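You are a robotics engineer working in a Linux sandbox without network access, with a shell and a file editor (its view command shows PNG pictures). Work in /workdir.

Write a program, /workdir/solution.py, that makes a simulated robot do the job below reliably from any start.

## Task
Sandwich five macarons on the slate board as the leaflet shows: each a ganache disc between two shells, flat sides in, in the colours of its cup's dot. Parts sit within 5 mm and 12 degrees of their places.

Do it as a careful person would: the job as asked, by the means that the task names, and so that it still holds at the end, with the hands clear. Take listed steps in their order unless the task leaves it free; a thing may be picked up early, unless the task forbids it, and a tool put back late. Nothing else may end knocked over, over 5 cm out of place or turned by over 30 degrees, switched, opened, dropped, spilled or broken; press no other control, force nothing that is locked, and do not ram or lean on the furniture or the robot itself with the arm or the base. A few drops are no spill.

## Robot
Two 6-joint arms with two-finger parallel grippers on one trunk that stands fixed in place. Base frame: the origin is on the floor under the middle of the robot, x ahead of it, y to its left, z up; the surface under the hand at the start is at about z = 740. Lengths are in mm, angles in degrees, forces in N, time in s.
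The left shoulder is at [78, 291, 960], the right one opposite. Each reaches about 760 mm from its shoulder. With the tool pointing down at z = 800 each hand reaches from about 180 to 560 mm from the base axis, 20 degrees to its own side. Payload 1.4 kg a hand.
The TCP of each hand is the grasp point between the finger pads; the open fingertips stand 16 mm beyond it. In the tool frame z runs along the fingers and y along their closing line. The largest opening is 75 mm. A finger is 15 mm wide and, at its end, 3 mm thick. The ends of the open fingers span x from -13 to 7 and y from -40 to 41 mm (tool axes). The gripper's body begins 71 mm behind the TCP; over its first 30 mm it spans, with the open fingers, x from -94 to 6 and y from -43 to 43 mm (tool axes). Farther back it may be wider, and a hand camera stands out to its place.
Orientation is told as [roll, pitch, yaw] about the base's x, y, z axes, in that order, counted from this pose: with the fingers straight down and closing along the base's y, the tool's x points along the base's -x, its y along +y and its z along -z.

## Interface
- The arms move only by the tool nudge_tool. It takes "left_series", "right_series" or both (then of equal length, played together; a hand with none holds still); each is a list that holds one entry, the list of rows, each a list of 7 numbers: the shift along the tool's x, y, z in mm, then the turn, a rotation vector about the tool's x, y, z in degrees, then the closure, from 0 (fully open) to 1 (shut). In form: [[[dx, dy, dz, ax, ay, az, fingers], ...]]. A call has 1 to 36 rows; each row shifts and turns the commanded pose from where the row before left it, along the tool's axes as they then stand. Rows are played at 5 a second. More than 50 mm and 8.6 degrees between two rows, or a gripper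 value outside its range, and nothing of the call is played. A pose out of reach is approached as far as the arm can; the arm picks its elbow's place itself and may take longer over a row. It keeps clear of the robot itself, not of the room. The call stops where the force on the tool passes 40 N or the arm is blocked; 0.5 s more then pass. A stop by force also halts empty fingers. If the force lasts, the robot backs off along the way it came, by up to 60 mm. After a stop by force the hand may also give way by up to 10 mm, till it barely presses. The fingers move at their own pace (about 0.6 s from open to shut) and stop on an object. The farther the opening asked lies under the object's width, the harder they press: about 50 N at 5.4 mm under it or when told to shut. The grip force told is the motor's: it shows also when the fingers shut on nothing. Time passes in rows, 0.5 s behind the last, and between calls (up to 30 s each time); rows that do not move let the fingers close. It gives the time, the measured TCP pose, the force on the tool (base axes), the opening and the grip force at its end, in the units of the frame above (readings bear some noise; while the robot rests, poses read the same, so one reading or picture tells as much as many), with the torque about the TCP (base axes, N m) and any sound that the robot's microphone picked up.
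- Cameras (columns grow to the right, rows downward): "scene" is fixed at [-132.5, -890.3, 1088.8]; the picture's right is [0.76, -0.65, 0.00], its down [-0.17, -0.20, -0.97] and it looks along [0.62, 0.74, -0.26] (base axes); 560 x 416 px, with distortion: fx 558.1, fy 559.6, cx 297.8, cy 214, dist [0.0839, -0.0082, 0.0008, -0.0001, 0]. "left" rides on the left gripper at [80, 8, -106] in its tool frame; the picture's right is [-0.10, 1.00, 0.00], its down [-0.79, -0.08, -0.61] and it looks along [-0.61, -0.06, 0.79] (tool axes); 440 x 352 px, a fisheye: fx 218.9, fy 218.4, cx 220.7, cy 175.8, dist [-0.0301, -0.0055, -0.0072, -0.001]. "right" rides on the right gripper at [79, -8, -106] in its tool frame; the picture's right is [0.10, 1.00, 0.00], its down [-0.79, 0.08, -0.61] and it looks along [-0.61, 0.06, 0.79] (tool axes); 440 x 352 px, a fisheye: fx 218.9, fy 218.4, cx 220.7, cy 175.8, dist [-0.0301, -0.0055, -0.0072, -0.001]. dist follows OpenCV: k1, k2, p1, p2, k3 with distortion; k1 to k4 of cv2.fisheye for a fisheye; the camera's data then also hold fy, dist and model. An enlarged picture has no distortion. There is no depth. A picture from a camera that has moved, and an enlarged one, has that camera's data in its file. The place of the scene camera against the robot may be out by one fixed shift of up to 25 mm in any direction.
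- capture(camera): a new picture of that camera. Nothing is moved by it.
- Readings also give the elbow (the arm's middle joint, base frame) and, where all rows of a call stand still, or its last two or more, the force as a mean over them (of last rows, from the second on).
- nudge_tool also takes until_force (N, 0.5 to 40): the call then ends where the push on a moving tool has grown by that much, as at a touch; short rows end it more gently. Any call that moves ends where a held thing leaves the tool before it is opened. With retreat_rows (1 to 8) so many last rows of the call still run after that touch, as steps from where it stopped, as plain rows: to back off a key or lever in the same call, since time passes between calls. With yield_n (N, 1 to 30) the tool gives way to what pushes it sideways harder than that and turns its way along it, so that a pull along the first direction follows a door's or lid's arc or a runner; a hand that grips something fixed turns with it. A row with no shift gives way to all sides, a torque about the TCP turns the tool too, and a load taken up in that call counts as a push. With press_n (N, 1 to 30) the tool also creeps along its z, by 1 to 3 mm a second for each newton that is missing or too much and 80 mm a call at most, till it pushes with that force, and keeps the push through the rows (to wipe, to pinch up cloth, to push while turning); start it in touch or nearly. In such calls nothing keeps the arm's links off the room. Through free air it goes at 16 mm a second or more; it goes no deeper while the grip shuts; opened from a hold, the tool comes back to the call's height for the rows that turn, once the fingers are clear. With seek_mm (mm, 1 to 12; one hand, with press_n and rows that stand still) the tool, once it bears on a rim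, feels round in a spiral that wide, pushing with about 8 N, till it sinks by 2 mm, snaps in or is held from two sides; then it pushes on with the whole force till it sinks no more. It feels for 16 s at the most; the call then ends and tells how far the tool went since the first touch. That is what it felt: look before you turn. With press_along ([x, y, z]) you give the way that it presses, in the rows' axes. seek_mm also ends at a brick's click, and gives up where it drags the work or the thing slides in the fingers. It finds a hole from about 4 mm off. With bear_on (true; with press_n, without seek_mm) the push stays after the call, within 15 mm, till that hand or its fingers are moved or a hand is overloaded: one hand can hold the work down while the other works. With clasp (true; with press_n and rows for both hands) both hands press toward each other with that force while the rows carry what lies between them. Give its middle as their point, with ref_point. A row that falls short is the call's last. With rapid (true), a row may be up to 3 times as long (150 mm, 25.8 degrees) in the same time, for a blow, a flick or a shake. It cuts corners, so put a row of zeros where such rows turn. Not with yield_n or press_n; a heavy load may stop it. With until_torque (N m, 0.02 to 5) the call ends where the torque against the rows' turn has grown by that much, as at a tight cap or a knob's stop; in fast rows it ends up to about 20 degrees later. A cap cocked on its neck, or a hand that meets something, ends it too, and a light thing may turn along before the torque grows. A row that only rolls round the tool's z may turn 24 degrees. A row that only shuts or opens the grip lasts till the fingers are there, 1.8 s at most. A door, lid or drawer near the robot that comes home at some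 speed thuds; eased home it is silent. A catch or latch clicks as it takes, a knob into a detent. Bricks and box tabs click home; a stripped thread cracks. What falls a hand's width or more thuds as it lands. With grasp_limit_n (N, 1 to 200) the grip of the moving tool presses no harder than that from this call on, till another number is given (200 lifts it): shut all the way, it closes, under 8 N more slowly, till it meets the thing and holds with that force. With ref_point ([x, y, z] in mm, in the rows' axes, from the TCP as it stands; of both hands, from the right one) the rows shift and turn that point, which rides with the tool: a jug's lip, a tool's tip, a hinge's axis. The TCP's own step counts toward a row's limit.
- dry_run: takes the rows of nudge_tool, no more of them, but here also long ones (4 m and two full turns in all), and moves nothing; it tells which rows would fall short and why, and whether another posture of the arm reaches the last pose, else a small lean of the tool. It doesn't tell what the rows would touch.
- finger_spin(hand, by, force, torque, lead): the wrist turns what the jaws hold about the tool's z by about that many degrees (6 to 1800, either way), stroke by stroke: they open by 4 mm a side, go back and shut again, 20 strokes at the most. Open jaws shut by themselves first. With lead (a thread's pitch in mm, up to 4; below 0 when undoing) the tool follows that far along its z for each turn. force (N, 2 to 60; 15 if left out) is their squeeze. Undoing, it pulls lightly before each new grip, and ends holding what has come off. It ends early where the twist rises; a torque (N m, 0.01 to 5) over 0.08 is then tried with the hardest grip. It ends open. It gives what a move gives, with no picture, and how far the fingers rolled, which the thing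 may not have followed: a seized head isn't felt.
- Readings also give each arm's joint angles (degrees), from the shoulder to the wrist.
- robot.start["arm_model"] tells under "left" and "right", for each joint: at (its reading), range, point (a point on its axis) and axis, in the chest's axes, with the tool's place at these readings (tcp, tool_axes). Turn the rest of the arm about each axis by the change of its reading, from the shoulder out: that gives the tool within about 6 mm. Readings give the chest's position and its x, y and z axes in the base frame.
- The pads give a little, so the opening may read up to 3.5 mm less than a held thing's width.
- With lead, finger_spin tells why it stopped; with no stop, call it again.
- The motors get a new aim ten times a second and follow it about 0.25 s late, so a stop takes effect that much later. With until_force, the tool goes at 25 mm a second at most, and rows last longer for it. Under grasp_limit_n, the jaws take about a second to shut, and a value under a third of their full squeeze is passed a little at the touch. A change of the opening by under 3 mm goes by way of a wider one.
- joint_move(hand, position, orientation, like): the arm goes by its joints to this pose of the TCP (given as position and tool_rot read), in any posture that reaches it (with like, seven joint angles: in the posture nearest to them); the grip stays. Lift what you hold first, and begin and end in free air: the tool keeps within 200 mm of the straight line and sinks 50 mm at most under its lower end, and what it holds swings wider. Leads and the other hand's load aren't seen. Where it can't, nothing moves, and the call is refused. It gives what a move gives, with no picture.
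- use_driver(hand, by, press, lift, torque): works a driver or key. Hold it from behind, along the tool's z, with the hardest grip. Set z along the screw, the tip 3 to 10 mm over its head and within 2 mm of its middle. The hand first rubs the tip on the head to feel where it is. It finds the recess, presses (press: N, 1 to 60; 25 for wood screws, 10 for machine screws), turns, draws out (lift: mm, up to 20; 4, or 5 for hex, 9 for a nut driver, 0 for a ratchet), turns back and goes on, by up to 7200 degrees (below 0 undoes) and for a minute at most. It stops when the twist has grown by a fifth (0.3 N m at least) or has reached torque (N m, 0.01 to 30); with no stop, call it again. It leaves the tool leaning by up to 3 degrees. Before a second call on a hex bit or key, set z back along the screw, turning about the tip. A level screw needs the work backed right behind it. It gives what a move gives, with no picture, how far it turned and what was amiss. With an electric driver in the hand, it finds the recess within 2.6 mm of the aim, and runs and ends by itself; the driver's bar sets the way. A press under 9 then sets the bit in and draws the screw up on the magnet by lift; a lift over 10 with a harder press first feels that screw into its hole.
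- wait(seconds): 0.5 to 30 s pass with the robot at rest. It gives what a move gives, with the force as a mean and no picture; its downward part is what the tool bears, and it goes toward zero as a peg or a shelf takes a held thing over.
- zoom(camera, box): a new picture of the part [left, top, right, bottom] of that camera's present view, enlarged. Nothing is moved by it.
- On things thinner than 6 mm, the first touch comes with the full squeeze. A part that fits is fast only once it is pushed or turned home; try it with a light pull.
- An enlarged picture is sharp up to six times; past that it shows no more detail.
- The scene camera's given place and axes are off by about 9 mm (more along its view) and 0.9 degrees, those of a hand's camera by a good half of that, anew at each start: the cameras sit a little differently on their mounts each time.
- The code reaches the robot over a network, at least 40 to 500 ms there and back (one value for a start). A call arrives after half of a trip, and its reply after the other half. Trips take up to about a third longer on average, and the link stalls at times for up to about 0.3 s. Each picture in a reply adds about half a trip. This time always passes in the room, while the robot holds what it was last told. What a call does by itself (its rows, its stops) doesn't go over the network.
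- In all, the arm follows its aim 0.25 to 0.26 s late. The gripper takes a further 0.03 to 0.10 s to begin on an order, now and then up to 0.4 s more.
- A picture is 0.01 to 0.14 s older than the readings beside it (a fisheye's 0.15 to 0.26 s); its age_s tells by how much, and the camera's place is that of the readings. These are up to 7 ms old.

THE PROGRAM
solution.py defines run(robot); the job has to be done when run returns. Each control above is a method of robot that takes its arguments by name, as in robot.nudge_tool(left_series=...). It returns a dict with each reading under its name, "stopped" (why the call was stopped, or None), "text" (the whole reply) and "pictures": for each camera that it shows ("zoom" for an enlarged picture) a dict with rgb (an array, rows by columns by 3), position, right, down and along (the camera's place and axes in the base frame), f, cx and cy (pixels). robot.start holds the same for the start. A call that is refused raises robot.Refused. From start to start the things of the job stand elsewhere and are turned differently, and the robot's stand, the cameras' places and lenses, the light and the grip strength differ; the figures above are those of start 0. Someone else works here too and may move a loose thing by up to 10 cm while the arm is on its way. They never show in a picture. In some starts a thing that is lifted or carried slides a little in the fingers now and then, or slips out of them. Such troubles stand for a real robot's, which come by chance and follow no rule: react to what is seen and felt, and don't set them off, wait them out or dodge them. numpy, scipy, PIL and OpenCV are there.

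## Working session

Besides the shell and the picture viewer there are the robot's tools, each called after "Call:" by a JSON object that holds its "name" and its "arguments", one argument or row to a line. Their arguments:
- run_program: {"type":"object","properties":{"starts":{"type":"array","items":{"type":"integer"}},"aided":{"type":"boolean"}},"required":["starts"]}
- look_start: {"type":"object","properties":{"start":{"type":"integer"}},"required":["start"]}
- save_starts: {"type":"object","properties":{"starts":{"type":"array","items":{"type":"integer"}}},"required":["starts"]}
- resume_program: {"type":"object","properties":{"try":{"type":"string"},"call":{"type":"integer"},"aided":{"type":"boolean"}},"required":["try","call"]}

Start 0 reads:
clock: 0.0
left_position: [287.5, 173.8, 1005.8]
left_tool_rot: [0.2, -0.4, -0.5]
left_wrist_force: [-0.3, 0.4, -0.8]
left_ft_torque: [-0.01, -0.01, -0.01]
left_grip_width: 74.9
left_grasp_force: 0.1
left_joint angles: [25.2, 5.9, 0.0, 92.4, 81.4, 90.4, 24.7]
left_elbow: [102.9, 279.8, 1223.0]
right_position: [273.9, -436.8, 956.4]
right_tool_rot: [-0.3, 0.6, -0.5]
right_wrist_force: [-1.2, -0.1, 0.4]
right_ft_torque: [0.01, 0.04, 0.03]
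right_grip_width: 74.9
right_grasp_force: 0.2
right_joint angles: [-27.7, 5.0, 0.0, 104.8, 70.6, 90.6, -27.2]
right_elbow: [97.9, -319.9, 1223.0]
chest position: [-0.1, 0.1, 959.9]
chest axes: [[1.0, 0.0, 0.0], [0.0, 1.0, 0.0], [0.0, 0.0, 1.0]]
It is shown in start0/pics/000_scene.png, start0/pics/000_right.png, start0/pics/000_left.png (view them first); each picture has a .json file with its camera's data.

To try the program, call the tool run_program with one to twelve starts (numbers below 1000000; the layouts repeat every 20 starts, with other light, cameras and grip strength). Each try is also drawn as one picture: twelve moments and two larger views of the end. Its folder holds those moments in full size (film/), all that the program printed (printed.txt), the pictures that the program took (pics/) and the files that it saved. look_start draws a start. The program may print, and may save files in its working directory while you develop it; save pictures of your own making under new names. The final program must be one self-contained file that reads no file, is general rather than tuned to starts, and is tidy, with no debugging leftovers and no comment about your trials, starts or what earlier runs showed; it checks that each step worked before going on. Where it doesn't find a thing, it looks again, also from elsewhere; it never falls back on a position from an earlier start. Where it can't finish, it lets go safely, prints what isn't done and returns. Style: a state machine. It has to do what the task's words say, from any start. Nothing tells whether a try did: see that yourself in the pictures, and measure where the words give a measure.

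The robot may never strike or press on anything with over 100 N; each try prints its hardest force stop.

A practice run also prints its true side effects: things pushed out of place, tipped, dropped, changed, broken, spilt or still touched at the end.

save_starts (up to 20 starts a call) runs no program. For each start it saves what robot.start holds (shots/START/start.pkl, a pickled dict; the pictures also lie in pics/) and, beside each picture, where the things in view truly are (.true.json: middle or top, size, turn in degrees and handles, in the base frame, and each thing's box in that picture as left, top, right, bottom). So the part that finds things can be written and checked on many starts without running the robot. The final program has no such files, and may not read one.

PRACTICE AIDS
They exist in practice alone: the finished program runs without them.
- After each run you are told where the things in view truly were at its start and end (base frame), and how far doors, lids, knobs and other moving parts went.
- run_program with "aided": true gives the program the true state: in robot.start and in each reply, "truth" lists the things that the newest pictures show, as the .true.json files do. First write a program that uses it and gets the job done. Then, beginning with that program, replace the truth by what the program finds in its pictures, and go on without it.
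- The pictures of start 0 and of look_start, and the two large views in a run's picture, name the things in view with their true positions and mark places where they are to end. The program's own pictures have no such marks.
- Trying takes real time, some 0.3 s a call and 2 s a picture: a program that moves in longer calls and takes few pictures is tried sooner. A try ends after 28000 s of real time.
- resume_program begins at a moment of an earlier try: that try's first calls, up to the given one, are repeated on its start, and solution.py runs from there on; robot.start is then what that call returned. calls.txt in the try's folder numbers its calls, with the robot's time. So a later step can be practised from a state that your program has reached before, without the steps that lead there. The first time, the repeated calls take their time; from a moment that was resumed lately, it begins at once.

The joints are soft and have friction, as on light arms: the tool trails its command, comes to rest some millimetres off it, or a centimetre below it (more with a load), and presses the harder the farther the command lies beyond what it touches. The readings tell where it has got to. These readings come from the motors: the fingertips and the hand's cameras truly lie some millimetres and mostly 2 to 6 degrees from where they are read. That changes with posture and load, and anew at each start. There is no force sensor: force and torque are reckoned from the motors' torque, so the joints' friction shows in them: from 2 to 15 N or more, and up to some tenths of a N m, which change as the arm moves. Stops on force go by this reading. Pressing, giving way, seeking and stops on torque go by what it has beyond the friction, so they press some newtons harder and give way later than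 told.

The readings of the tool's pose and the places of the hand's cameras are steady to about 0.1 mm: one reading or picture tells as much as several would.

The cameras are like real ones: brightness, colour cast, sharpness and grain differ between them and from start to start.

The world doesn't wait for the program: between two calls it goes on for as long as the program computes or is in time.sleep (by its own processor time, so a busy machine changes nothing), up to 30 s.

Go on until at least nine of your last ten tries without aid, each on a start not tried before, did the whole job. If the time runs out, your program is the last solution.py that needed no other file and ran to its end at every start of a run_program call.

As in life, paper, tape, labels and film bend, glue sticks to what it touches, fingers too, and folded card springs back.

```bash
cd /workdir; ls -laR . | head -50; cat start0/pics/*.json; nproc; free -g; python3 -c "import cv2, scipy, numpy; print(cv2.__version__, scipy.__version__, numpy.__version__)"; pip list 2>/dev/null
```

```text
.:
total 16
drwxr-xr-x  4 agent agent 4096 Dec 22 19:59 .
drwxr-xr-x 22 root  root  4096 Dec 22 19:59 ..
drwxr-xr-x  2 agent agent 4096 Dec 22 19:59 pics
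drwxr-xr-x  3 agent agent 4096 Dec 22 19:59 start0

./pics:
total 8
drwxr-xr-x 2 agent agent 4096 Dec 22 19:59 .
drwxr-xr-x 4 agent agent 4096 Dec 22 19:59 ..

./start0:
total 12
drwxr-xr-x 3 agent agent 4096 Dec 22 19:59 .
drwxr-xr-x 4 agent agent 4096 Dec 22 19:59 ..
drwxr-xr-x 2 agent agent 4096 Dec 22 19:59 pics

./start0/pics:
total 792
drwxr-xr-x 2 agent agent   4096 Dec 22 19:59 .
drwxr-xr-x 3 agent agent   4096 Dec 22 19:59 ..
-rw-r--r-- 1 agent agent    275 Jan  1  1970 000_left.json
-rw-r--r-- 1 agent agent 237062 Jan  1  1970 000_left.png
-rw-r--r-- 1 agent agent    273 Jan  1  1970 000_right.json
-rw-r--r-- 1 agent agent 212260 Jan  1  1970 000_right.png
-rw-r--r-- 1 agent agent    275 Jan  1  1970 000_scene.json
-rw-r--r-- 1 agent agent 338264 Jan  1  1970 000_scene.png
{"position": [206.6, 182.1, 1112.7], "right": [0.1068, 0.9943, 0.0041], "down": [0.7817, -0.0865, 0.6177], "along": [0.6145, -0.0628, -0.7864], "f": 218.9, "cx": 220.7, "cy": 175.8, "fy": 218.4, "dist": [-0.0301, -0.0055, -0.0072, -0.001], "model": "fisheye", "age_s": 0.225}{"position": [194.9, -443.2, 1064.7], "right": [-0.0888, 0.996, -0.0049], "down": [0.7943, 0.0737, 0.603], "along": [0.601, 0.0496, -0.7977], "f": 218.9, "cx": 220.7, "cy": 175.8, "fy": 218.4, "dist": [-0.0301, -0.0055, -0.0072, -0.001], "model": "fisheye", "age_s": 0.165}{"position": [-132.5, -890.3, 1088.8], "right": [0.7638, -0.6454, 0.0], "down": [-0.1666, -0.1972, -0.9661], "along": [0.6236, 0.7379, -0.2581], "f": 558.1, "cx": 297.8, "cy": 214.0, "fy": 559.6, "dist": [0.0839, -0.0082, 0.0008, -0.0001, 0], "model": "radial", "age_s": 0.1}2
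               total        used        free      shared  buff/cache   available
Mem:               3           0           3           0           0           3
Swap:              0           0           0
4.12.0 1.16.1 2.3.5
```

View /workdir/start0/pics/000_scene.png

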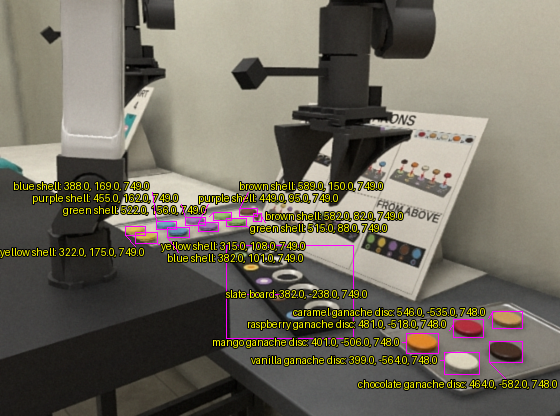

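View /workdir/start0/pics/000_right.png

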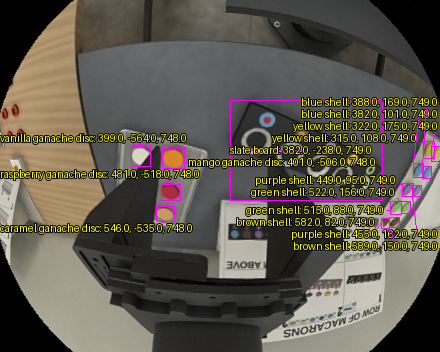

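View /workdir/start0/pics/000_left.png

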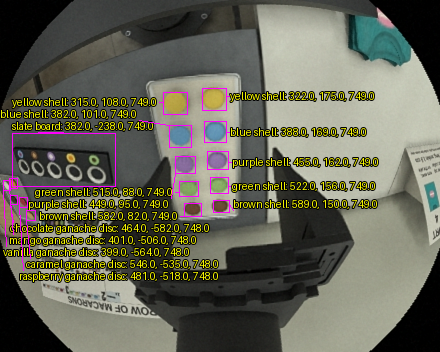

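Call:
{"name": "save_starts", "arguments": {
  "starts": [0,1,2,3,4,5,6,7,8,9,10,11,12,13,14,15,16,17,18,19]
}}

```text
shots/0: start.pkl, pics/000_scene.true.json, pics/000_right.true.json, pics/000_left.true.json
shots/1: start.pkl, pics/000_scene.true.json, pics/000_right.true.json, pics/000_left.true.json
shots/2: start.pkl, pics/000_scene.true.json, pics/000_right.true.json, pics/000_left.true.json
shots/3: start.pkl, pics/000_scene.true.json, pics/000_right.true.json, pics/000_left.true.json
shots/4: start.pkl, pics/000_scene.true.json, pics/000_right.true.json, pics/000_left.true.json
shots/5: start.pkl, pics/000_scene.true.json, pics/000_right.true.json, pics/000_left.true.json
shots/6: start.pkl, pics/000_scene.true.json, pics/000_right.true.json, pics/000_left.true.json
shots/7: start.pkl, pics/000_scene.true.json, pics/000_right.true.json, pics/000_left.true.json
shots/8: start.pkl, pics/000_scene.true.json, pics/000_right.true.json, pics/000_left.true.json
shots/9: start.pkl, pics/000_scene.true.json, pics/000_right.true.json, pics/000_left.true.json
shots/10: start.pkl, pics/000_scene.true.json, pics/000_right.true.json, pics/000_left.true.json
shots/11: start.pkl, pics/000_scene.true.json, pics/000_right.true.json, pics/000_left.true.json
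shots/12: start.pkl, pics/000_scene.true.json, pics/000_right.true.json, pics/000_left.true.json
shots/13: start.pkl, pics/000_scene.true.json, pics/000_right.true.json, pics/000_left.true.json
shots/14: start.pkl, pics/000_scene.true.json, pics/000_right.true.json, pics/000_left.true.json
shots/15: start.pkl, pics/000_scene.true.json, pics/000_right.true.json, pics/000_left.true.json
shots/16: start.pkl, pics/000_scene.true.json, pics/000_right.true.json, pics/000_left.true.json
shots/17: start.pkl, pics/000_scene.true.json, pics/000_right.true.json, pics/000_left.true.json
shots/18: start.pkl, pics/000_scene.true.json, pics/000_right.true.json, pics/000_left.true.json
shots/19: start.pkl, pics/000_scene.true.json, pics/000_right.true.json, pics/000_left.true.json
```

```bash
cd /workdir; ls -R shots/0; cat shots/0/pics/000_scene.true.json; echo; python3 -c "
import pickle
d=pickle.load(open('shots/0/start.pkl','rb'))
for k,v in d.items():
    if k=='pictures':
        for c,p in v.items(): print(c,{a:(b if a!='rgb' else b.shape) for a,b in p.items()})
    else: print(repr(k),':',v)
"
```

```text
shots/0:
pics
start.pkl

shots/0/pics:
000_left.json
000_left.png
000_left.true.json
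000_right.json
000_right.png
000_right.true.json
000_scene.json
000_scene.png
000_scene.true.json
{"time_s": 0.0, "things": [{"name": "slate board", "centre": [382.0, -238.0, 749.0], "size": [336.0, 86.0, 19.0], "yaw": -107.0, "tilt": 0, "foot_top_z": [740.0, 759.0], "box": [226, 245, 353, 338]}, {"name": "green shell", "centre": [515.0, 88.0, 749.0], "size": [41.0, 41.0, 10.0], "yaw": 85.0, "tilt": 180, "foot_top_z": [744.0, 754.0], "box": [226, 218, 246, 226]}, {"name": "chocolate ganache disc", "centre": [464.0, -582.0, 748.0], "size": [38.0, 38.0, 8.0], "yaw": -105.0, "tilt": 0, "foot_top_z": [744.0, 752.0], "box": [489, 341, 522, 362]}, {"name": "green shell", "centre": [522.0, 156.0, 749.0], "size": [41.0, 41.0, 10.0], "yaw": -95.0, "tilt": 0, "foot_top_z": [744.0, 754.0], "box": [213, 212, 231, 220]}, {"name": "yellow shell", "centre": [315.0, 108.0, 749.0], "size": [41.0, 41.0, 10.0], "yaw": 85.0, "tilt": 180, "foot_top_z": [744.0, 754.0], "box": [135, 232, 157, 243]}, {"name": "mango ganache disc", "centre": [401.0, -506.0, 748.0], "size": [38.0, 38.0, 8.0], "yaw": -103.0, "tilt": 0, "foot_top_z": [744.0, 752.0], "box": [406, 333, 438, 353]}, {"name": "yellow shell", "centre": [322.0, 175.0, 749.0], "size": [41.0, 41.0, 10.0], "yaw": -95.0, "tilt": 0, "foot_top_z": [744.0, 754.0], "box": [125, 226, 145, 235]}, {"name": "purple shell", "centre": [449.0, 95.0, 749.0], "size": [41.0, 41.0, 10.0], "yaw": 85.0, "tilt": 180, "foot_top_z": [744.0, 754.0], "box": [198, 222, 218, 231]}, {"name": "vanilla ganache disc", "centre": [399.0, -564.0, 748.0], "size": [38.0, 38.0, 8.0], "yaw": -105.0, "tilt": 0, "foot_top_z": [744.0, 752.0], "box": [444, 352, 479, 374]}, {"name": "purple shell", "centre": [455.0, 162.0, 749.0], "size": [41.0, 41.0, 10.0], "yaw": -95.0, "tilt": 0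, "foot_top_z": [744.0, 754.0], "box": [185, 217, 205, 225]}, {"name": "brown shell", "centre": [582.0, 82.0, 749.0], "size": [41.0, 41.0, 10.0], "yaw": 85.0, "tilt": 180, "foot_top_z": [744.0, 754.0], "box": [253, 213, 261, 221]}, {"name": "caramel ganache disc", "centre": [546.0, -535.0, 748.0], "size": [38.0, 38.0, 8.0], "yaw": -105.0, "tilt": 0, "foot_top_z": [744.0, 752.0], "box": [492, 311, 522, 328]}, {"name": "brown shell", "centre": [589.0, 150.0, 749.0], "size": [41.0, 41.0, 10.0], "yaw": -95.0, "tilt": 0, "foot_top_z": [744.0, 754.0], "box": [239, 208, 257, 216]}, {"name": "blue shell", "centre": [382.0, 101.0, 749.0], "size": [41.0, 41.0, 10.0], "yaw": 85.0, "tilt": 180, "foot_top_z": [744.0, 754.0], "box": [167, 227, 189, 237]}, {"name": "raspberry ganache disc", "centre": [481.0, -518.0, 748.0], "size": [38.0, 38.0, 8.0], "yaw": -105.0, "tilt": 0, "foot_top_z": [744.0, 752.0], "box": [453, 319, 483, 337]}, {"name": "blue shell", "centre": [388.0, 169.0, 749.0], "size": [41.0, 41.0, 10.0], "yaw": -95.0, "tilt": 0, "foot_top_z": [744.0, 754.0], "box": [156, 221, 176, 229]}]}
'stopped' : None
'text' : clock: 0.0
left_position: [287.5, 173.8, 1005.8]
left_tool_rot: [0.2, -0.4, -0.5]
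left_wrist_force: [-0.3, 0.4, -0.8]
left_ft_torque: [-0.01, -0.01, -0.01]
left_grip_width: 74.9
left_grasp_force: 0.1
left_joint angles: [25.2, 5.9, 0.0, 92.4, 81.4, 90.4, 24.7]
left_elbow: [102.9, 279.8, 1223.0]
right_position: [273.9, -436.8, 956.4]
right_tool_rot: [-0.3, 0.6, -0.5]
right_wrist_force: [-1.2, -0.1, 0.4]
right_ft_torque: [0.01, 0.04, 0.03]
right_grip_width: 74.9
right_grasp_force: 0.2
right_joint angles: [-27.7, 5.0, 0.0, 104.8, 70.6, 90.6, -27.2]
right_elbow: [97.9, -319.9, 1223.0]
chest position: [-0.1, 0.1, 959.9]
chest axes: [[1.0, 0.0, 0.0], [0.0, 1.0, 0.0], [0.0, 0.0, 1.0]]
'clock' : 0.0
'left_position' : [287.5, 173.8, 1005.8]
'left_tool_rot' : [0.2, -0.4, -0.5]
'left_wrist_force' : [-0.3, 0.4, -0.8]
'left_ft_torque' : [-0.01, -0.01, -0.01]
'left_grip_width' : 74.9
'left_grasp_force' : 0.1
'left_joint angles' : [25.2, 5.9, 0.0, 92.4, 81.4, 90.4, 24.7]
'left_elbow' : [102.9, 279.8, 1223.0]
'right_position' : [273.9, -436.8, 956.4]
'right_tool_rot' : [-0.3, 0.6, -0.5]
'right_wrist_force' : [-1.2, -0.1, 0.4]
'right_ft_torque' : [0.01, 0.04, 0.03]
'right_grip_width' : 74.9
'right_grasp_force' : 0.2
'right_joint angles' : [-27.7, 5.0, 0.0, 104.8, 70.6, 90.6, -27.2]
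'right_elbow' : [97.9, -319.9, 1223.0]
'chest position' : [-0.1, 0.1, 959.9]
'chest axes' : [[1.0, 0.0, 0.0], [0.0, 1.0, 0.0], [0.0, 0.0, 1.0]]
scene {'position': array([-132.5, -890.3, 1088.8]), 'right': array([ 0.7638, -0.6454,  0.    ]), 'down': array([-0.1666, -0.1972, -0.9661]), 'along': array([ 0.6236,  0.7379, -0.2581]), 'f': 558.1, 'cx': 297.8, 'cy': 214.0, 'fy': 559.6, 'dist': array([ 0.0839, -0.0082,  0.0008, -0.0001,  0.    ]), 'model': 'radial', 'age_s': 0.1, 'rgb': (416, 560, 3)}
right {'position': array([ 194.9, -443.2, 1064.7]), 'right': array([-0.0888,  0.996 , -0.0049]), 'down': array([0.7943, 0.0737, 0.603 ]), 'along': array([ 0.601 ,  0.0496, -0.7977]), 'f': 218.9, 'cx': 220.7, 'cy': 175.8, 'fy': 218.4, 'dist': array([-0.0301, -0.0055, -0.0072, -0.001 ]), 'model': 'fisheye', 'age_s': 0.165, 'rgb': (352, 440, 3)}
left {'position': array([ 206.6,  182.1, 1112.7]), 'right': array([0.1068, 0.9943, 0.0041]), 'down': array([ 0.7817, -0.0865,  0.6177]), 'along': array([ 0.6145, -0.0628, -0.7864]), 'f': 218.9, 'cx': 220.7, 'cy': 175.8, 'fy': 218.4, 'dist': array([-0.0301, -0.0055, -0.0072, -0.001 ]), 'model': 'fisheye', 'age_s': 0.225, 'rgb': (352, 440, 3)}
'arm_model' : {'left': {'at': [25.25, 5.89, 0.0, 92.45, 81.37, 90.39, 24.71], 'range': [[-148.0, 173.0], [-88.0, 118.0], [0.0, 0.0], [2.0, 175.0], [-88.0, 88.0], [2.0, 178.0], [-118.0, 118.0]], 'point': [[60.0, 300.0, -40.9], [78.1, 291.4, 0.0], [78.1, 291.4, 0.0], [102.6, 279.9, 262.6], [329.7, 172.8, 286.5], [365.8, 155.8, 212.7], [330.3, 172.8, 177.2]], 'axis': [[0.0, 0.0, -1.0], [0.4265, 0.9045, 0.0], [0.0, 0.0, 0.0], [0.4265, 0.9045, 0.0], [0.4265, 0.9045, 0.0], [0.9045, -0.4265, 0.0052], [-0.0077, -0.004, 1.0]], 'slides': [False, False, False, False, False, False, False], 'tcp': [287.3, 173.7, 45.8],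 'tool_axes': [[-0.9999, 0.0093, -0.0076], [0.0092, 1.0, 0.0041], [0.0077, 0.004, -1.0]]}, 'right': {'at': [-27.66, 4.99, 0.0, 104.84, 70.59, 90.56, -27.17], 'range': [[-148.0, 173.0], [-88.0, 118.0], [0.0, 0.0], [2.0, 175.0], [-88.0, 88.0], [2.0, 178.0], [-118.0, 118.0]], 'point': [[60.0, -300.0, -40.9], [77.7, -309.3, 0.0], [77.7, -309.3, 0.0], [98.1, -319.9, 263.0], [320.2, -436.4, 236.3], [354.7, -454.5, 162.0], [319.3, -436.3, 127.0]], 'axis': [[0.0, 0.0, 1.0], [0.4643, 0.8857, 0.0], [0.0, 0.0, 0.0], [0.4643, 0.8857, 0.0], [0.4643, 0.8857, 0.0], [-0.8857, 0.4643, 0.0073], [-0.011, -0.0052, -0.9999]], 'slides': [False, False, False, False, False, False, False], 'tcp': [273.9, -436.6, -3.5], 'tool_axes': [[-0.9999, 0.0086, 0.0109], [0.0085, 1.0, -0.0053], [-0.011, -0.0052, -0.9999]]}}
```

```bash
cd /workdir; mkdir -p v; cat > mont.py <<'E'
import sys,cv2,numpy as np
def mont(ims,cols,scale=1):
    h=max(i.shape[0] for i in ims); w=max(i.shape[1] for i in ims)
    rows=(len(ims)+cols-1)//cols
    o=np.zeros((rows*h,cols*w,3),np.uint8)
    for k,i in enumerate(ims):
        o[k//cols*h:k//cols*h+i.shape[0],k%cols*w:k%cols*w+i.shape[1]]=i
    if scale!=1: o=cv2.resize(o,None,fx=scale,fy=scale,interpolation=cv2.INTER_CUBIC if scale>1 else cv2.INTER_AREA)
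    return o
if __name__=='__main__':
    out=sys.argv[1]; cols=int(sys.argv[2]); sc=float(sys.argv[3])
    cv2.imwrite(out,mont([cv2.imread(f) for f in sys.argv[4:]],cols,sc))
E
python3 mont.py v/a.png 3 1 shots/{0,1,2,3,4,5,6,7,8}/pics/000_scene.png
python3 mont.py v/b.png 4 1 shots/{0,1,2,3,4,5}/pics/000_{left,right}.png
```

```text
(no output)
```

View /workdir/v/a.png

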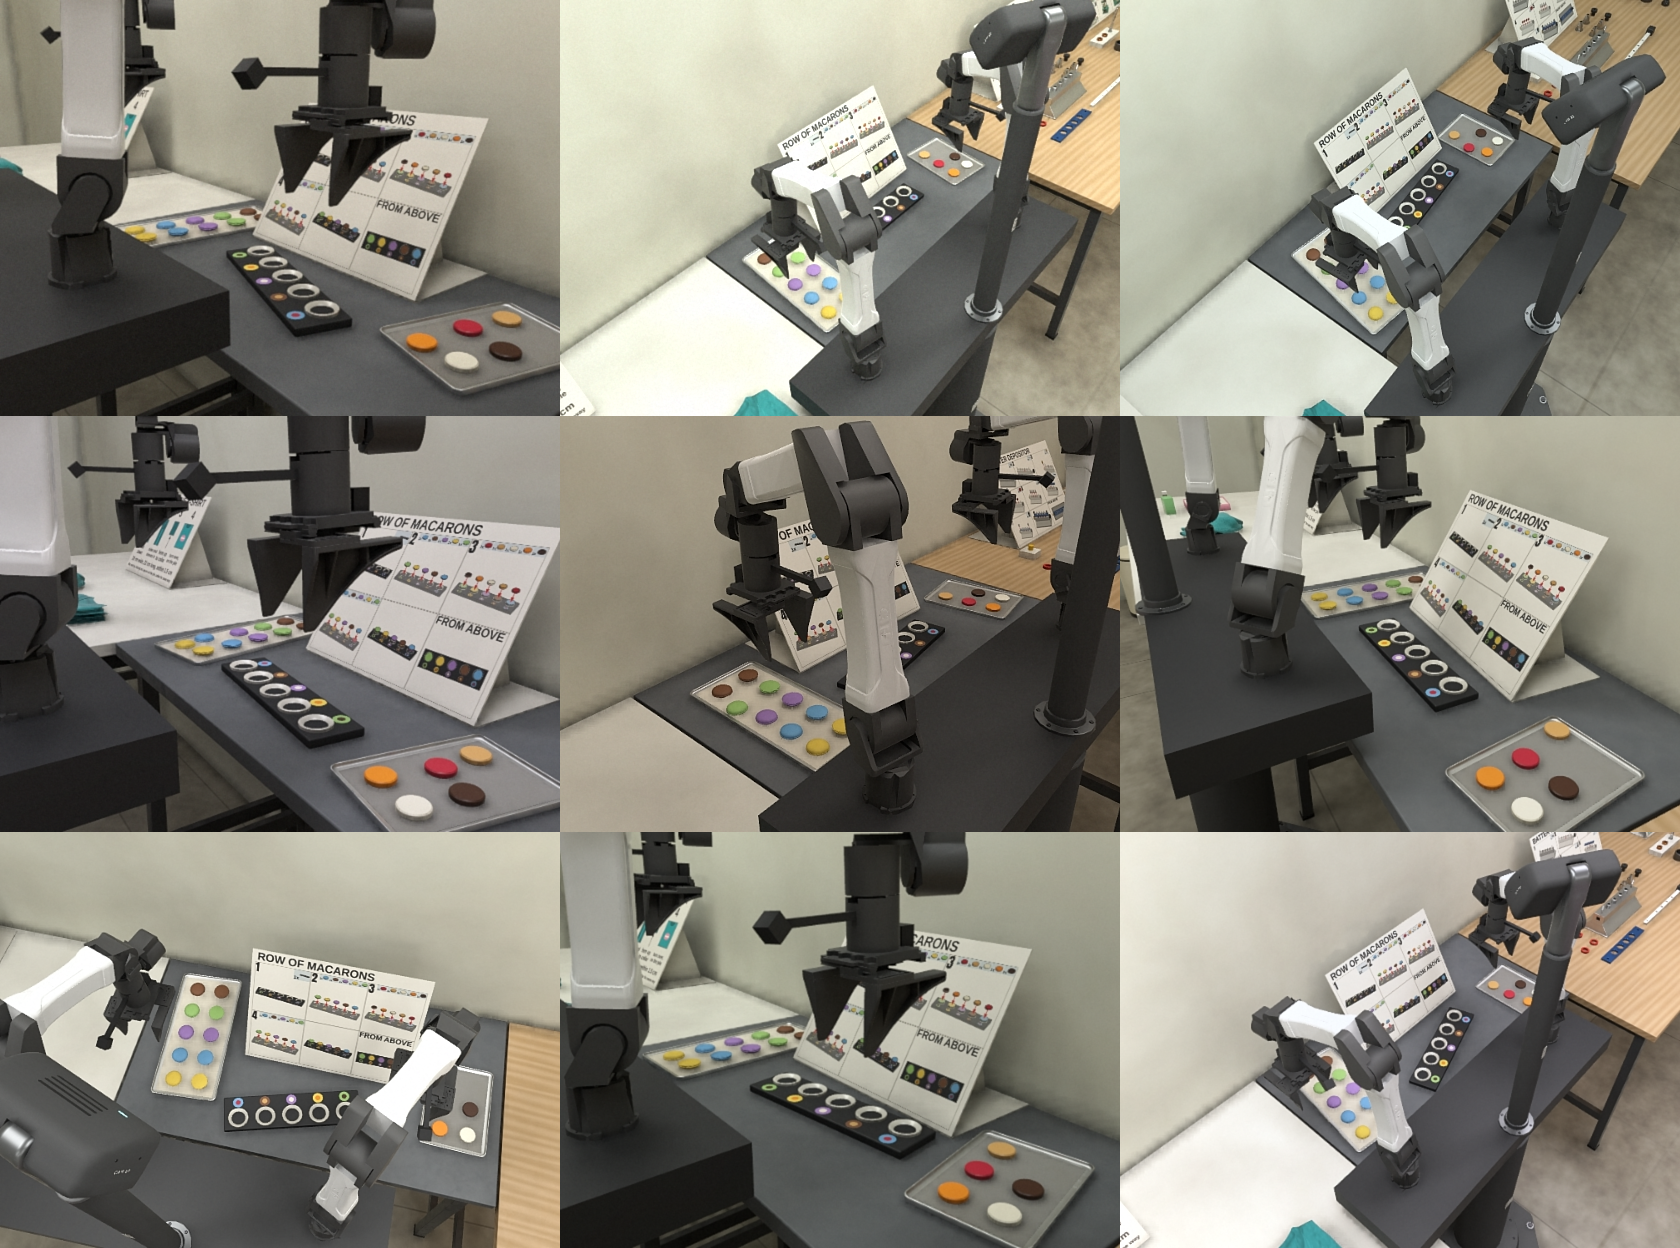

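View /workdir/v/b.png

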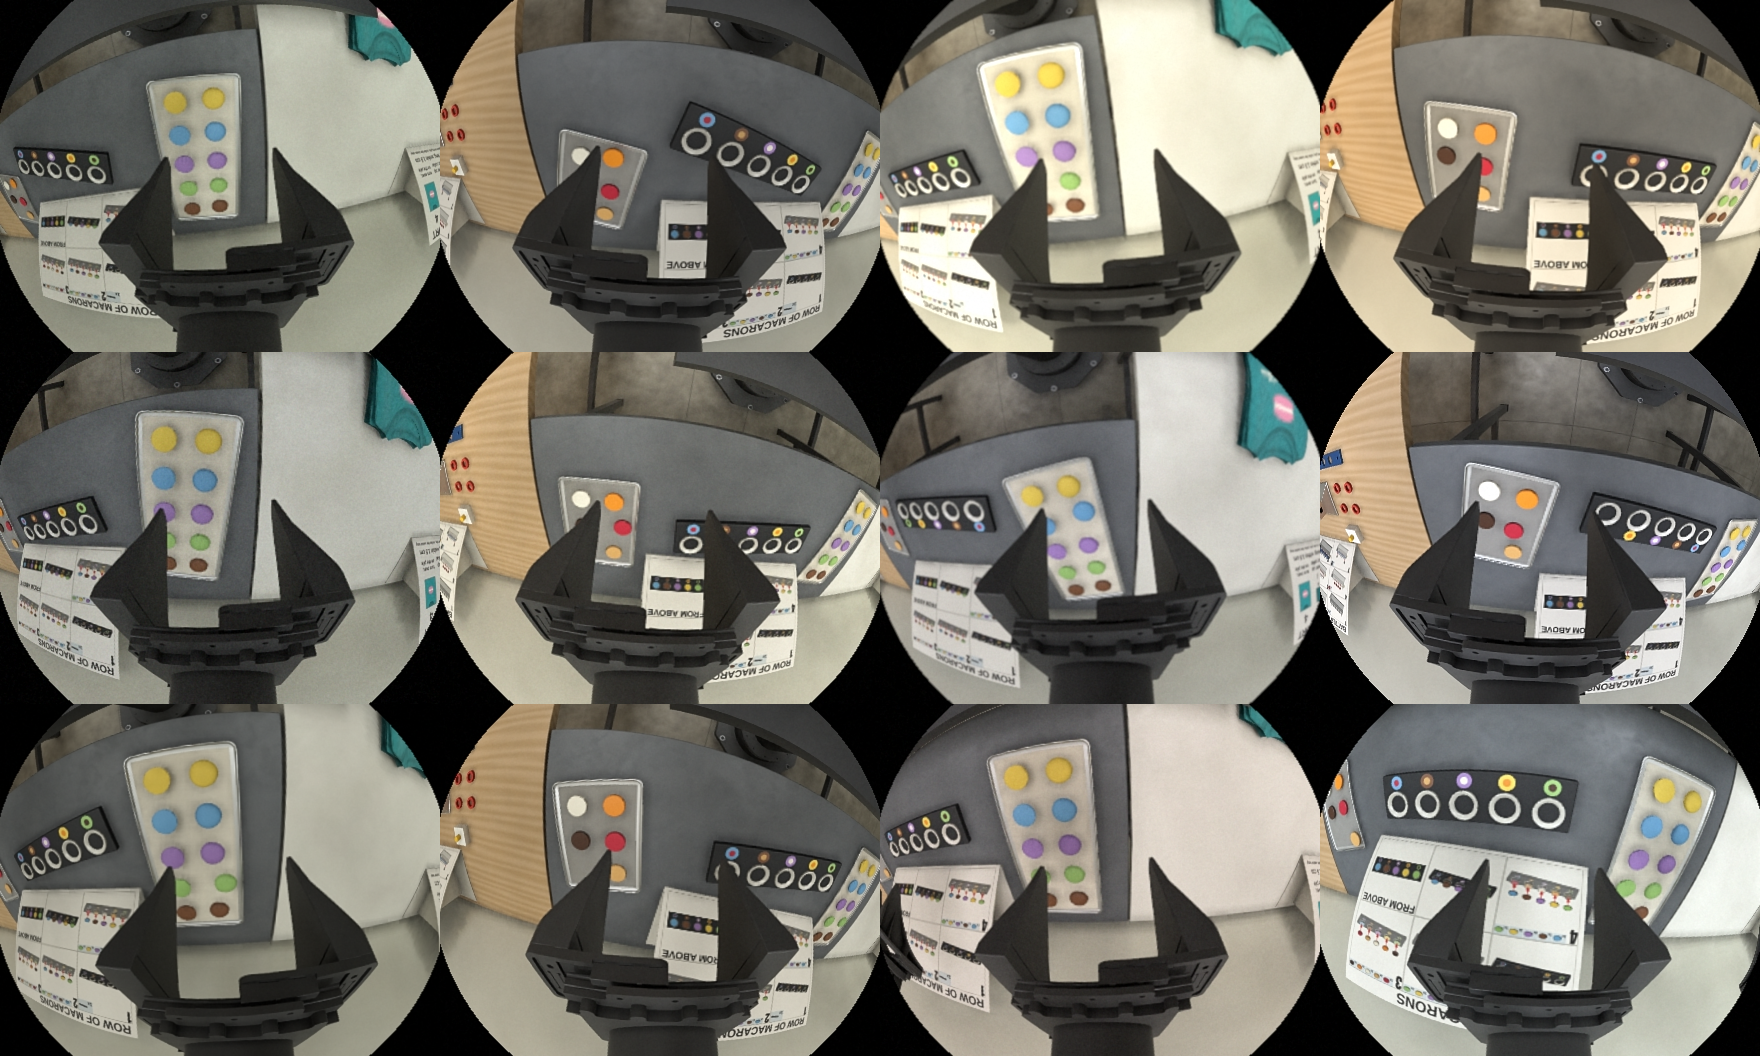

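```bash
cd /workdir; cat > tab.py <<'E'
import json,pickle,glob
for s in range(20):
    th={}
    for f in glob.glob(f'shots/{s}/pics/*.true.json'):
        for t in json.load(open(f))['things']:
            th[(t['name'],tuple(t['centre']))]=t
    d=pickle.load(open(f'shots/{s}/start.pkl','rb'))
    print('==',s,'L',d['left_position'],d['left_tool_rot'],'R',d['right_position'],d['right_tool_rot'],'chest',d['chest position'],'scene',d['pictures']['scene']['position'], 'sh', d['arm_model']['left']['point'][0], d['arm_model']['right']['point'][0])
    o=[]
    for k in sorted(th):
        t=th[k]; c=t['centre']
        o.append(f"{t['name'][:4]}{'v' if t['tilt']>90 else ''}({c[0]:.0f},{c[1]:.0f})"+(f" z{c[2]} yaw {t['yaw']} {t['size']}" if 'slate' in t['name'] else ''))
    print(' '.join(o))
E
python3 tab.py
cat > solution.py <<'E'
import numpy as np
def run(robot):
    r=robot.zoom(camera='scene',box=[235,105,445,262])
    r=robot.zoom(camera='scene',box=[240,110,340,185])
    r=robot.zoom(camera='scene',box=[290,120,390,195])
    r=robot.zoom(camera='scene',box=[345,135,445,210])
    r=robot.zoom(camera='scene',box=[240,165,340,240])
    r=robot.zoom(camera='scene',box=[300,180,400,255])
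    r=robot.zoom(camera='scene',box=[215,235,365,345])
    print(r.keys()); print({k:v for k,v in r['pictures']['zoom'].items() if k!='rgb'}, r['pictures']['zoom']['rgb'].shape)
    print(r['text'])
    print([m for m in dir(robot) if not m.startswith('_')])
E
```

```text
== 0 L [287.5, 173.8, 1005.8] [0.2, -0.4, -0.5] R [273.9, -436.8, 956.4] [-0.3, 0.6, -0.5] chest [-0.1, 0.1, 959.9] scene [-132.5 -890.3 1088.8] sh [60.0, 300.0, -40.9] [60.0, -300.0, -40.9]
bluev(382,101) blue(388,169) browv(582,82) brow(589,150) cara(546,-535) choc(464,-582) greev(515,88) gree(522,156) mang(401,-506) purpv(449,95) purp(455,162) rasp(481,-518) slat(382,-238) z749.0 yaw -107.0 [336.0, 86.0, 19.0] vani(399,-564) yellv(315,108) yell(322,175)
== 1 L [309.8, 244.4, 957.3] [-0.4, -0.2, -0.4] R [283.8, -421.4, 955.9] [-0.2, 0.7, -0.4] chest [0.2, 0.1, 959.9] scene [-397.   830.9 1938. ] sh [60.0, 300.0, -40.9] [60.0, -300.0, -40.9]
bluev(345,116) blue(350,184) browv(546,102) brow(551,170) cara(494,-523) choc(409,-584) greev(479,107) gree(484,174) mang(362,-506) purpv(412,111) purp(417,179) rasp(428,-514) slat(413,-183) z749.0 yaw -91.0 [336.0, 86.0, 19.0] vani(353,-571) yellv(279,121) yell(283,189)
== 2 L [334.1, 210.8, 957.5] [-0.6, -0.3, -0.5] R [278.2, -436.0, 986.5] [-0.2, 0.7, -0.6] chest [-0.1, 0.0, 960.0] scene [-167.8  735.4 2104.6] sh [60.0, 300.0, -40.9] [60.0, -300.0, -40.9]
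bluev(390,111) blue(400,178) browv(588,80) brow(599,147) cara(548,-509) choc(479,-574) greev(522,90) gree(533,158) mang(414,-507) purpv(456,101) purp(467,168) rasp(474,-489) slat(472,-213) z749.0 yaw -85.0 [336.0, 86.0, 19.0] vani(412,-573) yellv(324,122) yell(334,189)
== 3 L [336.5, 207.6, 958.6] [-0.3, -0.3, -0.6] R [280.5, -433.1, 957.7] [-0.1, 0.5, -0.7] chest [0.0, -0.0, 960.1] scene [ -14.  -906.1 1077.9] sh [60.0, 300.0, -40.9] [60.0, -300.0, -40.9]
blue(459,170) bluev(484,93) brow(673,190) browv(683,123) cara(526,-480) choc(448,-533) gree(607,180) greev(617,113) mang(394,-456) purp(540,170) purpv(551,103) rasp(467,-479) slat(432,-184) z749.0 yaw 83.0 [336.0, 86.0, 19.0] vani(382,-521) yell(408,150) yellv(418,83)
== 4 L [323.7, 227.1, 957.5] [-0.3, -0.3, -0.5] R [292.7, -406.1, 978.3] [-0.1, 0.7, -0.7] chest [-0.0, 0.1, 960.1] scene [-277.9  764.7 1399.3] sh [60.0, 300.0, -40.9] [60.0, -300.0, -40.9]
bluev(360,132) blue(360,200) browv(561,131) brow(561,199) cara(462,-470) choc(405,-545) gree(492,216) greev(494,131) mang(329,-489) purpv(427,132) purp(427,200) rasp(395,-480) slat(378,-137) z749.0 yaw -83.0 [336.0, 86.0, 19.0] vani(338,-554) yellv(293,132) yell(293,200)
== 5 L [316.4, 233.8, 957.8] [-0.3, 0.4, -0.4] R [327.3, -75.2, 958.0] [0.0, -0.7, 0.6] chest [0.1, 0.1, 959.9] scene [ -40.2 -936.9 1206.2] sh [60.0, 300.0, -40.9] [60.0, -300.0, -40.9]
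bluev(349,96) blue(350,164) browv(550,92) brow(551,160) cara(432,-507) choc(357,-599) greev(483,93) gree(484,161) mang(283,-541) purpv(416,95) purp(417,163) rasp(350,-533) slat(342,-207) z749.0 yaw -91.0 [336.0, 86.0, 19.0] vani(290,-606) yellv(282,98) yell(284,166)
== 6 L [353.8, 179.3, 958.7] [0.1, -0.5, -0.4] R [278.7, -431.2, 1001.8] [-0.3, 0.6, -0.4] chest [0.0, 0.0, 960.1] scene [-138.8 -295.6 2075. ] sh [60.0, 300.0, -40.9] [60.0, -300.0, -40.9]
blue(409,147) bluev(414,80) brow(610,161) browv(614,93) cara(486,-523) choc(421,-598) gree(543,156) greev(547,89) mang(356,-530) purp(476,152) purpv(481,84) rasp(429,-523) slat(322,-170) z749.0 yaw 106.0 [336.0, 86.0, 19.0] vani(354,-596) yell(342,143) yellv(347,75)
== 7 L [289.3, 169.7, 1003.9] [0.1, -0.4, -0.5] R [274.9, -441.5, 956.2] [-0.2, 0.6, -0.4] chest [0.2, 0.1, 960.0] scene [ -95.5 -904.8 1139.5] sh [60.0, 300.0, -40.9] [60.0, -300.0, -40.9]
blue(382,155) bluev(385,87) brow(583,163) browv(586,95) cara(521,-488) choc(469,-567) gree(516,160) greev(519,93) mang(390,-516) purp(449,158) purpv(452,90) rasp(455,-502) slat(418,-240) z749.0 yaw -82.0 [336.0, 86.0, 19.0] vani(403,-580) yell(315,152) yellv(318,84)
== 8 L [332.3, 332.0, 957.4] [0.1, -0.3, -0.5] R [297.3, -396.2, 954.9] [-0.2, 0.6, -0.6] chest [0.0, -0.1, 959.8] scene [-410.2  794.7 2085.6] sh [60.0, 300.0, -40.9] [60.0, -300.0, -40.9]
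bluev(334,161) blue(343,229) browv(534,136) brow(542,204) cara(364,-476) choc(297,-542) greev(467,145) gree(476,212) mang(228,-490) purpv(401,153) purp(409,221) rasp(297,-476) slat(312,-147) z749.0 yaw -71.0 [336.0, 86.0, 19.0] vani(230,-542) yellv(268,170) yell(276,237)
== 9 L [356.7, 174.4, 958.0] [0.2, -0.7, -0.6] R [269.1, -57.0, 1005.2] [0.1, -0.6, 0.5] chest [0.1, -0.1, 960.1] scene [ 130.1 -730.2 1537.4] sh [60.0, 300.0, -40.9] [60.0, -300.0, -40.9]
bluev(449,123) blue(454,191) browv(650,108) brow(655,176) cara(608,-495) choc(544,-563) greev(583,113) gree(588,181) mang(475,-499) purpv(516,118) purp(521,186) rasp(542,-497) slat(433,-241) z749.0 yaw -106.0 [336.0, 86.0, 19.0] vani(477,-565) yellv(383,128) yell(388,196)
== 10 L [291.8, 269.0, 957.1] [0.4, -0.3, -0.5] R [301.4, -385.6, 955.4] [-0.2, 0.6, -0.5] chest [-0.0, -0.1, 960.1] scene [-416.9  775.6 2016. ] sh [60.0, 300.0, -40.9] [60.0, -300.0, -40.9]
bluev(392,215) blue(403,282) browv(590,183) brow(601,250) cara(459,-416) choc(400,-490) greev(524,194) gree(535,261) mang(326,-432) purpv(458,204) purp(469,271) rasp(393,-424) slat(415,-121) z749.0 yaw -94.0 [336.0, 86.0, 19.0] vani(334,-498) yellv(326,225) yell(336,293)
== 11 L [297.5, 262.9, 982.2] [0.3, -0.4, -0.5] R [290.6, -408.6, 957.2] [-0.3, 0.6, -0.5] chest [-0.1, 0.1, 960.0] scene [ -48.4  -57.6 2086.9] sh [60.0, 300.0, -40.9] [60.0, -300.0, -40.9]
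bluev(345,160) blue(356,228) browv(544,129) brow(555,196) cara(527,-460) choc(468,-533) greev(478,139) gree(488,207) mang(377,-467) purpv(412,150) purp(422,217) rasp(461,-467) slat(387,-198) z749.0 yaw -78.0 [336.0, 86.0, 19.0] vani(403,-558) yell(275,248) yellv(279,171)
== 12 L [294.4, 157.7, 1017.8] [-0.6, -0.1, -0.5] R [280.1, -429.9, 1014.9] [-0.2, 0.5, -0.6] chest [-0.1, 0.1, 960.2] scene [  38.4 -137.1 1736. ] sh [60.0, 300.0, -40.9] [60.0, -300.0, -40.9]
blue(299,161) bluev(301,93) brow(500,166) browv(501,98) cara(512,-518) choc(428,-575) gree(433,164) greev(434,97) mang(363,-485) purp(366,163) purpv(367,95) rasp(444,-511) slat(367,-222) z749.0 yaw -87.0 [336.0, 86.0, 19.0] vani(363,-558) yell(232,160) yellv(234,92)
== 13 L [315.2, 440.1, 957.7] [0.6, -0.1, 0.4] R [311.8, -356.8, 954.6] [-0.3, 0.6, -0.5] chest [0.1, 0.0, 960.0] scene [ -13.1   83.4 1792.7] sh [60.0, 300.0, -40.9] [60.0, -300.0, -40.9]
bluev(285,225) blue(289,293) browv(485,212) brow(490,280) cara(494,-422) choc(424,-485) greev(418,216) gree(422,301) mang(361,-415) purpv(351,221) purp(356,288) rasp(428,-419) slat(339,-118) z749.0 yaw -87.0 [336.0, 86.0, 19.0] vani(357,-481) yellv(218,229) yell(222,297)
== 14 L [356.1, 174.2, 957.8] [0.1, -0.4, -0.6] R [272.5, -441.8, 1001.7] [-0.3, 0.5, -0.4] chest [0.1, -0.0, 960.0] scene [ 139.6 -123.  1738.2] sh [60.0, 300.0, -40.9] [60.0, -300.0, -40.9]
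blue(480,142) bluev(481,74) brow(681,147) browv(682,79) cara(495,-485) choc(433,-571) gree(614,145) greev(615,77) mang(362,-491) purp(547,144) purpv(548,76) rasp(428,-488) slat(451,-194) z749.0 yaw -79.0 [336.0, 86.0, 19.0] vani(365,-557) yell(413,141) yellv(414,73)
== 15 L [345.2, 191.6, 958.0] [-0.6, -0.2, -0.5] R [261.1, -458.1, 957.0] [-0.1, 0.6, -0.6] chest [-0.1, -0.1, 960.0] scene [-303.8  836.8 1887.4] sh [60.0, 300.0, -40.9] [60.0, -300.0, -40.9]
blue(466,107) bluev(469,39) brow(667,115) browv(669,47) cara(581,-575) choc(512,-638) gree(600,112) greev(602,44) mang(453,-554) purp(533,110) purpv(536,42) rasp(515,-572) slat(474,-255) z749.0 yaw -91.0 [336.0, 86.0, 19.0] vani(445,-636) yell(399,105) yellv(402,37)
== 16 L [287.3, 174.4, 1023.3] [0.2, -0.5, -0.5] R [282.1, -425.2, 955.0] [-0.3, 0.6, -0.5] chest [-0.3, 0.0, 959.9] scene [ -611.5 -1294.7  1683.6] sh [60.0, 300.0, -40.9] [60.0, -300.0, -40.9]
bluev(310,102) blue(313,170) browv(511,93) brow(514,160) cara(525,-491) choc(470,-567) greev(444,96) gree(447,164) mang(382,-501) purp(373,172) purpv(377,99) rasp(459,-502) slat(329,-208) z749.0 yaw -98.0 [336.0, 86.0, 19.0] vani(404,-578) yellv(243,106) yell(246,174)
== 17 L [292.0, 165.3, 1000.5] [0.0, -0.5, -0.5] R [264.5, -453.2, 957.4] [-0.1, 0.6, -0.5] chest [0.1, -0.1, 959.9] scene [ -18.  -742.2 1385.2] sh [60.0, 300.0, -40.9] [60.0, -300.0, -40.9]
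blue(439,111) bluev(444,44) brow(640,140) browv(644,57) cara(523,-501) choc(448,-558) gree(573,120) greev(578,52) mang(390,-484) purp(506,116) purpv(511,48) rasp(462,-482) slat(477,-234) z749.0 yaw -99.0 [336.0, 86.0, 19.0] vani(381,-549) yell(372,107) yellv(377,39)
== 18 L [288.3, 170.9, 1020.9] [-0.1, -0.3, -0.5] R [280.8, -426.8, 956.8] [-0.2, 0.5, -0.5] chest [0.1, 0.2, 960.0] scene [  58.7 -391.1 1731. ] sh [60.0, 300.0, -40.9] [60.0, -300.0, -40.9]
bluev(369,111) blue(378,178) browv(569,86) brow(582,169) cara(427,-516) choc(350,-571) greev(502,94) gree(511,162) mang(294,-495) purpv(436,103) purp(444,170) rasp(361,-505) slat(338,-207) z749.0 yaw -83.0 [336.0, 86.0, 19.0] vani(284,-560) yellv(303,119) yell(311,187)
== 19 L [289.1, 271.9, 1017.4] [0.3, -0.4, -0.4] R [303.3, -382.9, 956.9] [-0.2, 0.6, -0.6] chest [0.1, -0.2, 960.0] scene [-131. -589. 1933.] sh [60.0, 300.0, -40.9] [60.0, -300.0, -40.9]
bluev(408,206) blue(408,274) browv(609,205) brow(609,273) cara(457,-409) choc(380,-464) greev(542,206) gree(542,274) mang(330,-373) purpv(475,206) purp(475,274) rasp(391,-399) slat(378,-112) z749.0 yaw -76.0 [336.0, 86.0, 19.0] vani(314,-453) yellv(341,207) yell(341,275)
```

Call:
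{"name": "run_program", "arguments": {
  "starts": [6]
}}

```text
start 6: the program ran to its end; ended at 2 s after 7 calls; force stops 0; side effects: none; picture: runs/002_start6/film.png
truly, at the start (base frame, mm): slate board middle [322.0, -170.0, 749.0], turned 106.0 degrees; green shell middle [547.0, 89.0, 749.0], turned 94.0 degrees; chocolate ganache disc middle [421.0, -598.0, 748.0], turned -91.0 degrees; green shell middle [543.0, 156.0, 749.0], turned -86.0 degrees; yellow shell middle [347.0, 75.0, 749.0], turned 94.0 degrees; mango ganache disc middle [356.0, -530.0, 748.0], turned -91.0 degrees; yellow shell middle [342.0, 143.0, 749.0], turned -86.0 degrees; purple shell middle [481.0, 84.0, 749.0], turned 94.0 degrees; vanilla ganache disc middle [354.0, -596.0, 748.0], turned -91.0 degrees; purple shell middle [476.0, 152.0, 749.0], turned -86.0 degrees; brown shell middle [614.0, 93.0, 749.0], turned 94.0 degrees; caramel ganache disc middle [486.0, -523.0, 748.0], turned 11.0 degrees; brown shell middle [610.0, 161.0, 749.0], turned -86.0 degrees; blue shell middle [414.0, 80.0, 749.0], turned 94.0 degrees; raspberry ganache disc middle [429.0, -523.0, 748.0], turned 90.0 degrees; blue shell middle [409.0, 147.0, 749.0], turned -86.0 degrees
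truly, at the end (base frame, mm): slate board middle [322.0, -170.0, 749.0], turned 106.0 degrees; green shell middle [547.0, 89.0, 749.0], turned 94.0 degrees; chocolate ganache disc middle [421.0, -598.0, 748.0], turned -91.0 degrees; green shell middle [543.0, 156.0, 749.0], turned -86.0 degrees; yellow shell middle [347.0, 75.0, 749.0], turned 94.0 degrees; mango ganache disc middle [356.0, -530.0, 748.0], turned -91.0 degrees; yellow shell middle [342.0, 143.0, 749.0], turned -86.0 degrees; purple shell middle [481.0, 84.0, 749.0], turned 94.0 degrees; vanilla ganache disc middle [354.0, -596.0, 748.0], turned -91.0 degrees; purple shell middle [476.0, 152.0, 749.0], turned -86.0 degrees; brown shell middle [614.0, 93.0, 749.0], turned 94.0 degrees; caramel ganache disc middle [486.0, -523.0, 748.0], turned 11.0 degrees; brown shell middle [610.0, 161.0, 749.0], turned -86.0 degrees; blue shell middle [414.0, 80.0, 749.0], turned 94.0 degrees; raspberry ganache disc middle [429.0, -523.0, 748.0], turned 90.0 degrees; blue shell middle [409.0, 147.0, 749.0], turned -86.0 degrees
dict_keys(['stopped', 'text', '3.74 times; it has an f, cx and cy of its own', 'pictures'])
{'position': array([-138.8, -295.6, 2075. ]), 'right': array([ 0.2092, -0.9779,  0.    ]), 'down': array([-0.8817, -0.1886, -0.4324]), 'along': array([ 0.4229,  0.0904, -0.9017]), 'f': 2129.8, 'cx': 309.0, 'cy': -75.4, 'age_s': 0.059} (414, 560, 3)
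3.74 times; it has an f, cx and cy of its own
['Refused', 'start']
```

```bash
cd /workdir; ls -R runs/002_start6 | head -50; cat runs/002_start6/calls.txt; python3 mont.py v/a.png 3 1 runs/002_start6/pics/*zoom*.png
```

```text
runs/002_start6:
calls.txt
film
film.png
pics
printed.txt
solution.py

runs/002_start6/film:
00_0s.png
01_0s.png
02_0s.png
03_0s.png
04_0s.png
05_0s.png
06_2s.png
07_2s.png
08_2s.png
09_2s.png
10_2s.png
11_2s.png

runs/002_start6/pics:
000_left.json
000_left.png
000_right.json
000_right.png
000_scene.json
000_scene.png
001_zoom.json
001_zoom.png
002_zoom.json
002_zoom.png
003_zoom.json
003_zoom.png
004_zoom.json
004_zoom.png
005_zoom.json
005_zoom.png
006_zoom.json
006_zoom.png
007_zoom.json
007_zoom.png
1 0.1 s zoom
2 0.4 s zoom
3 0.6 s zoom
4 0.9 s zoom
5 1.1 s zoom
6 1.4 s zoom
7 1.8 s zoom
```

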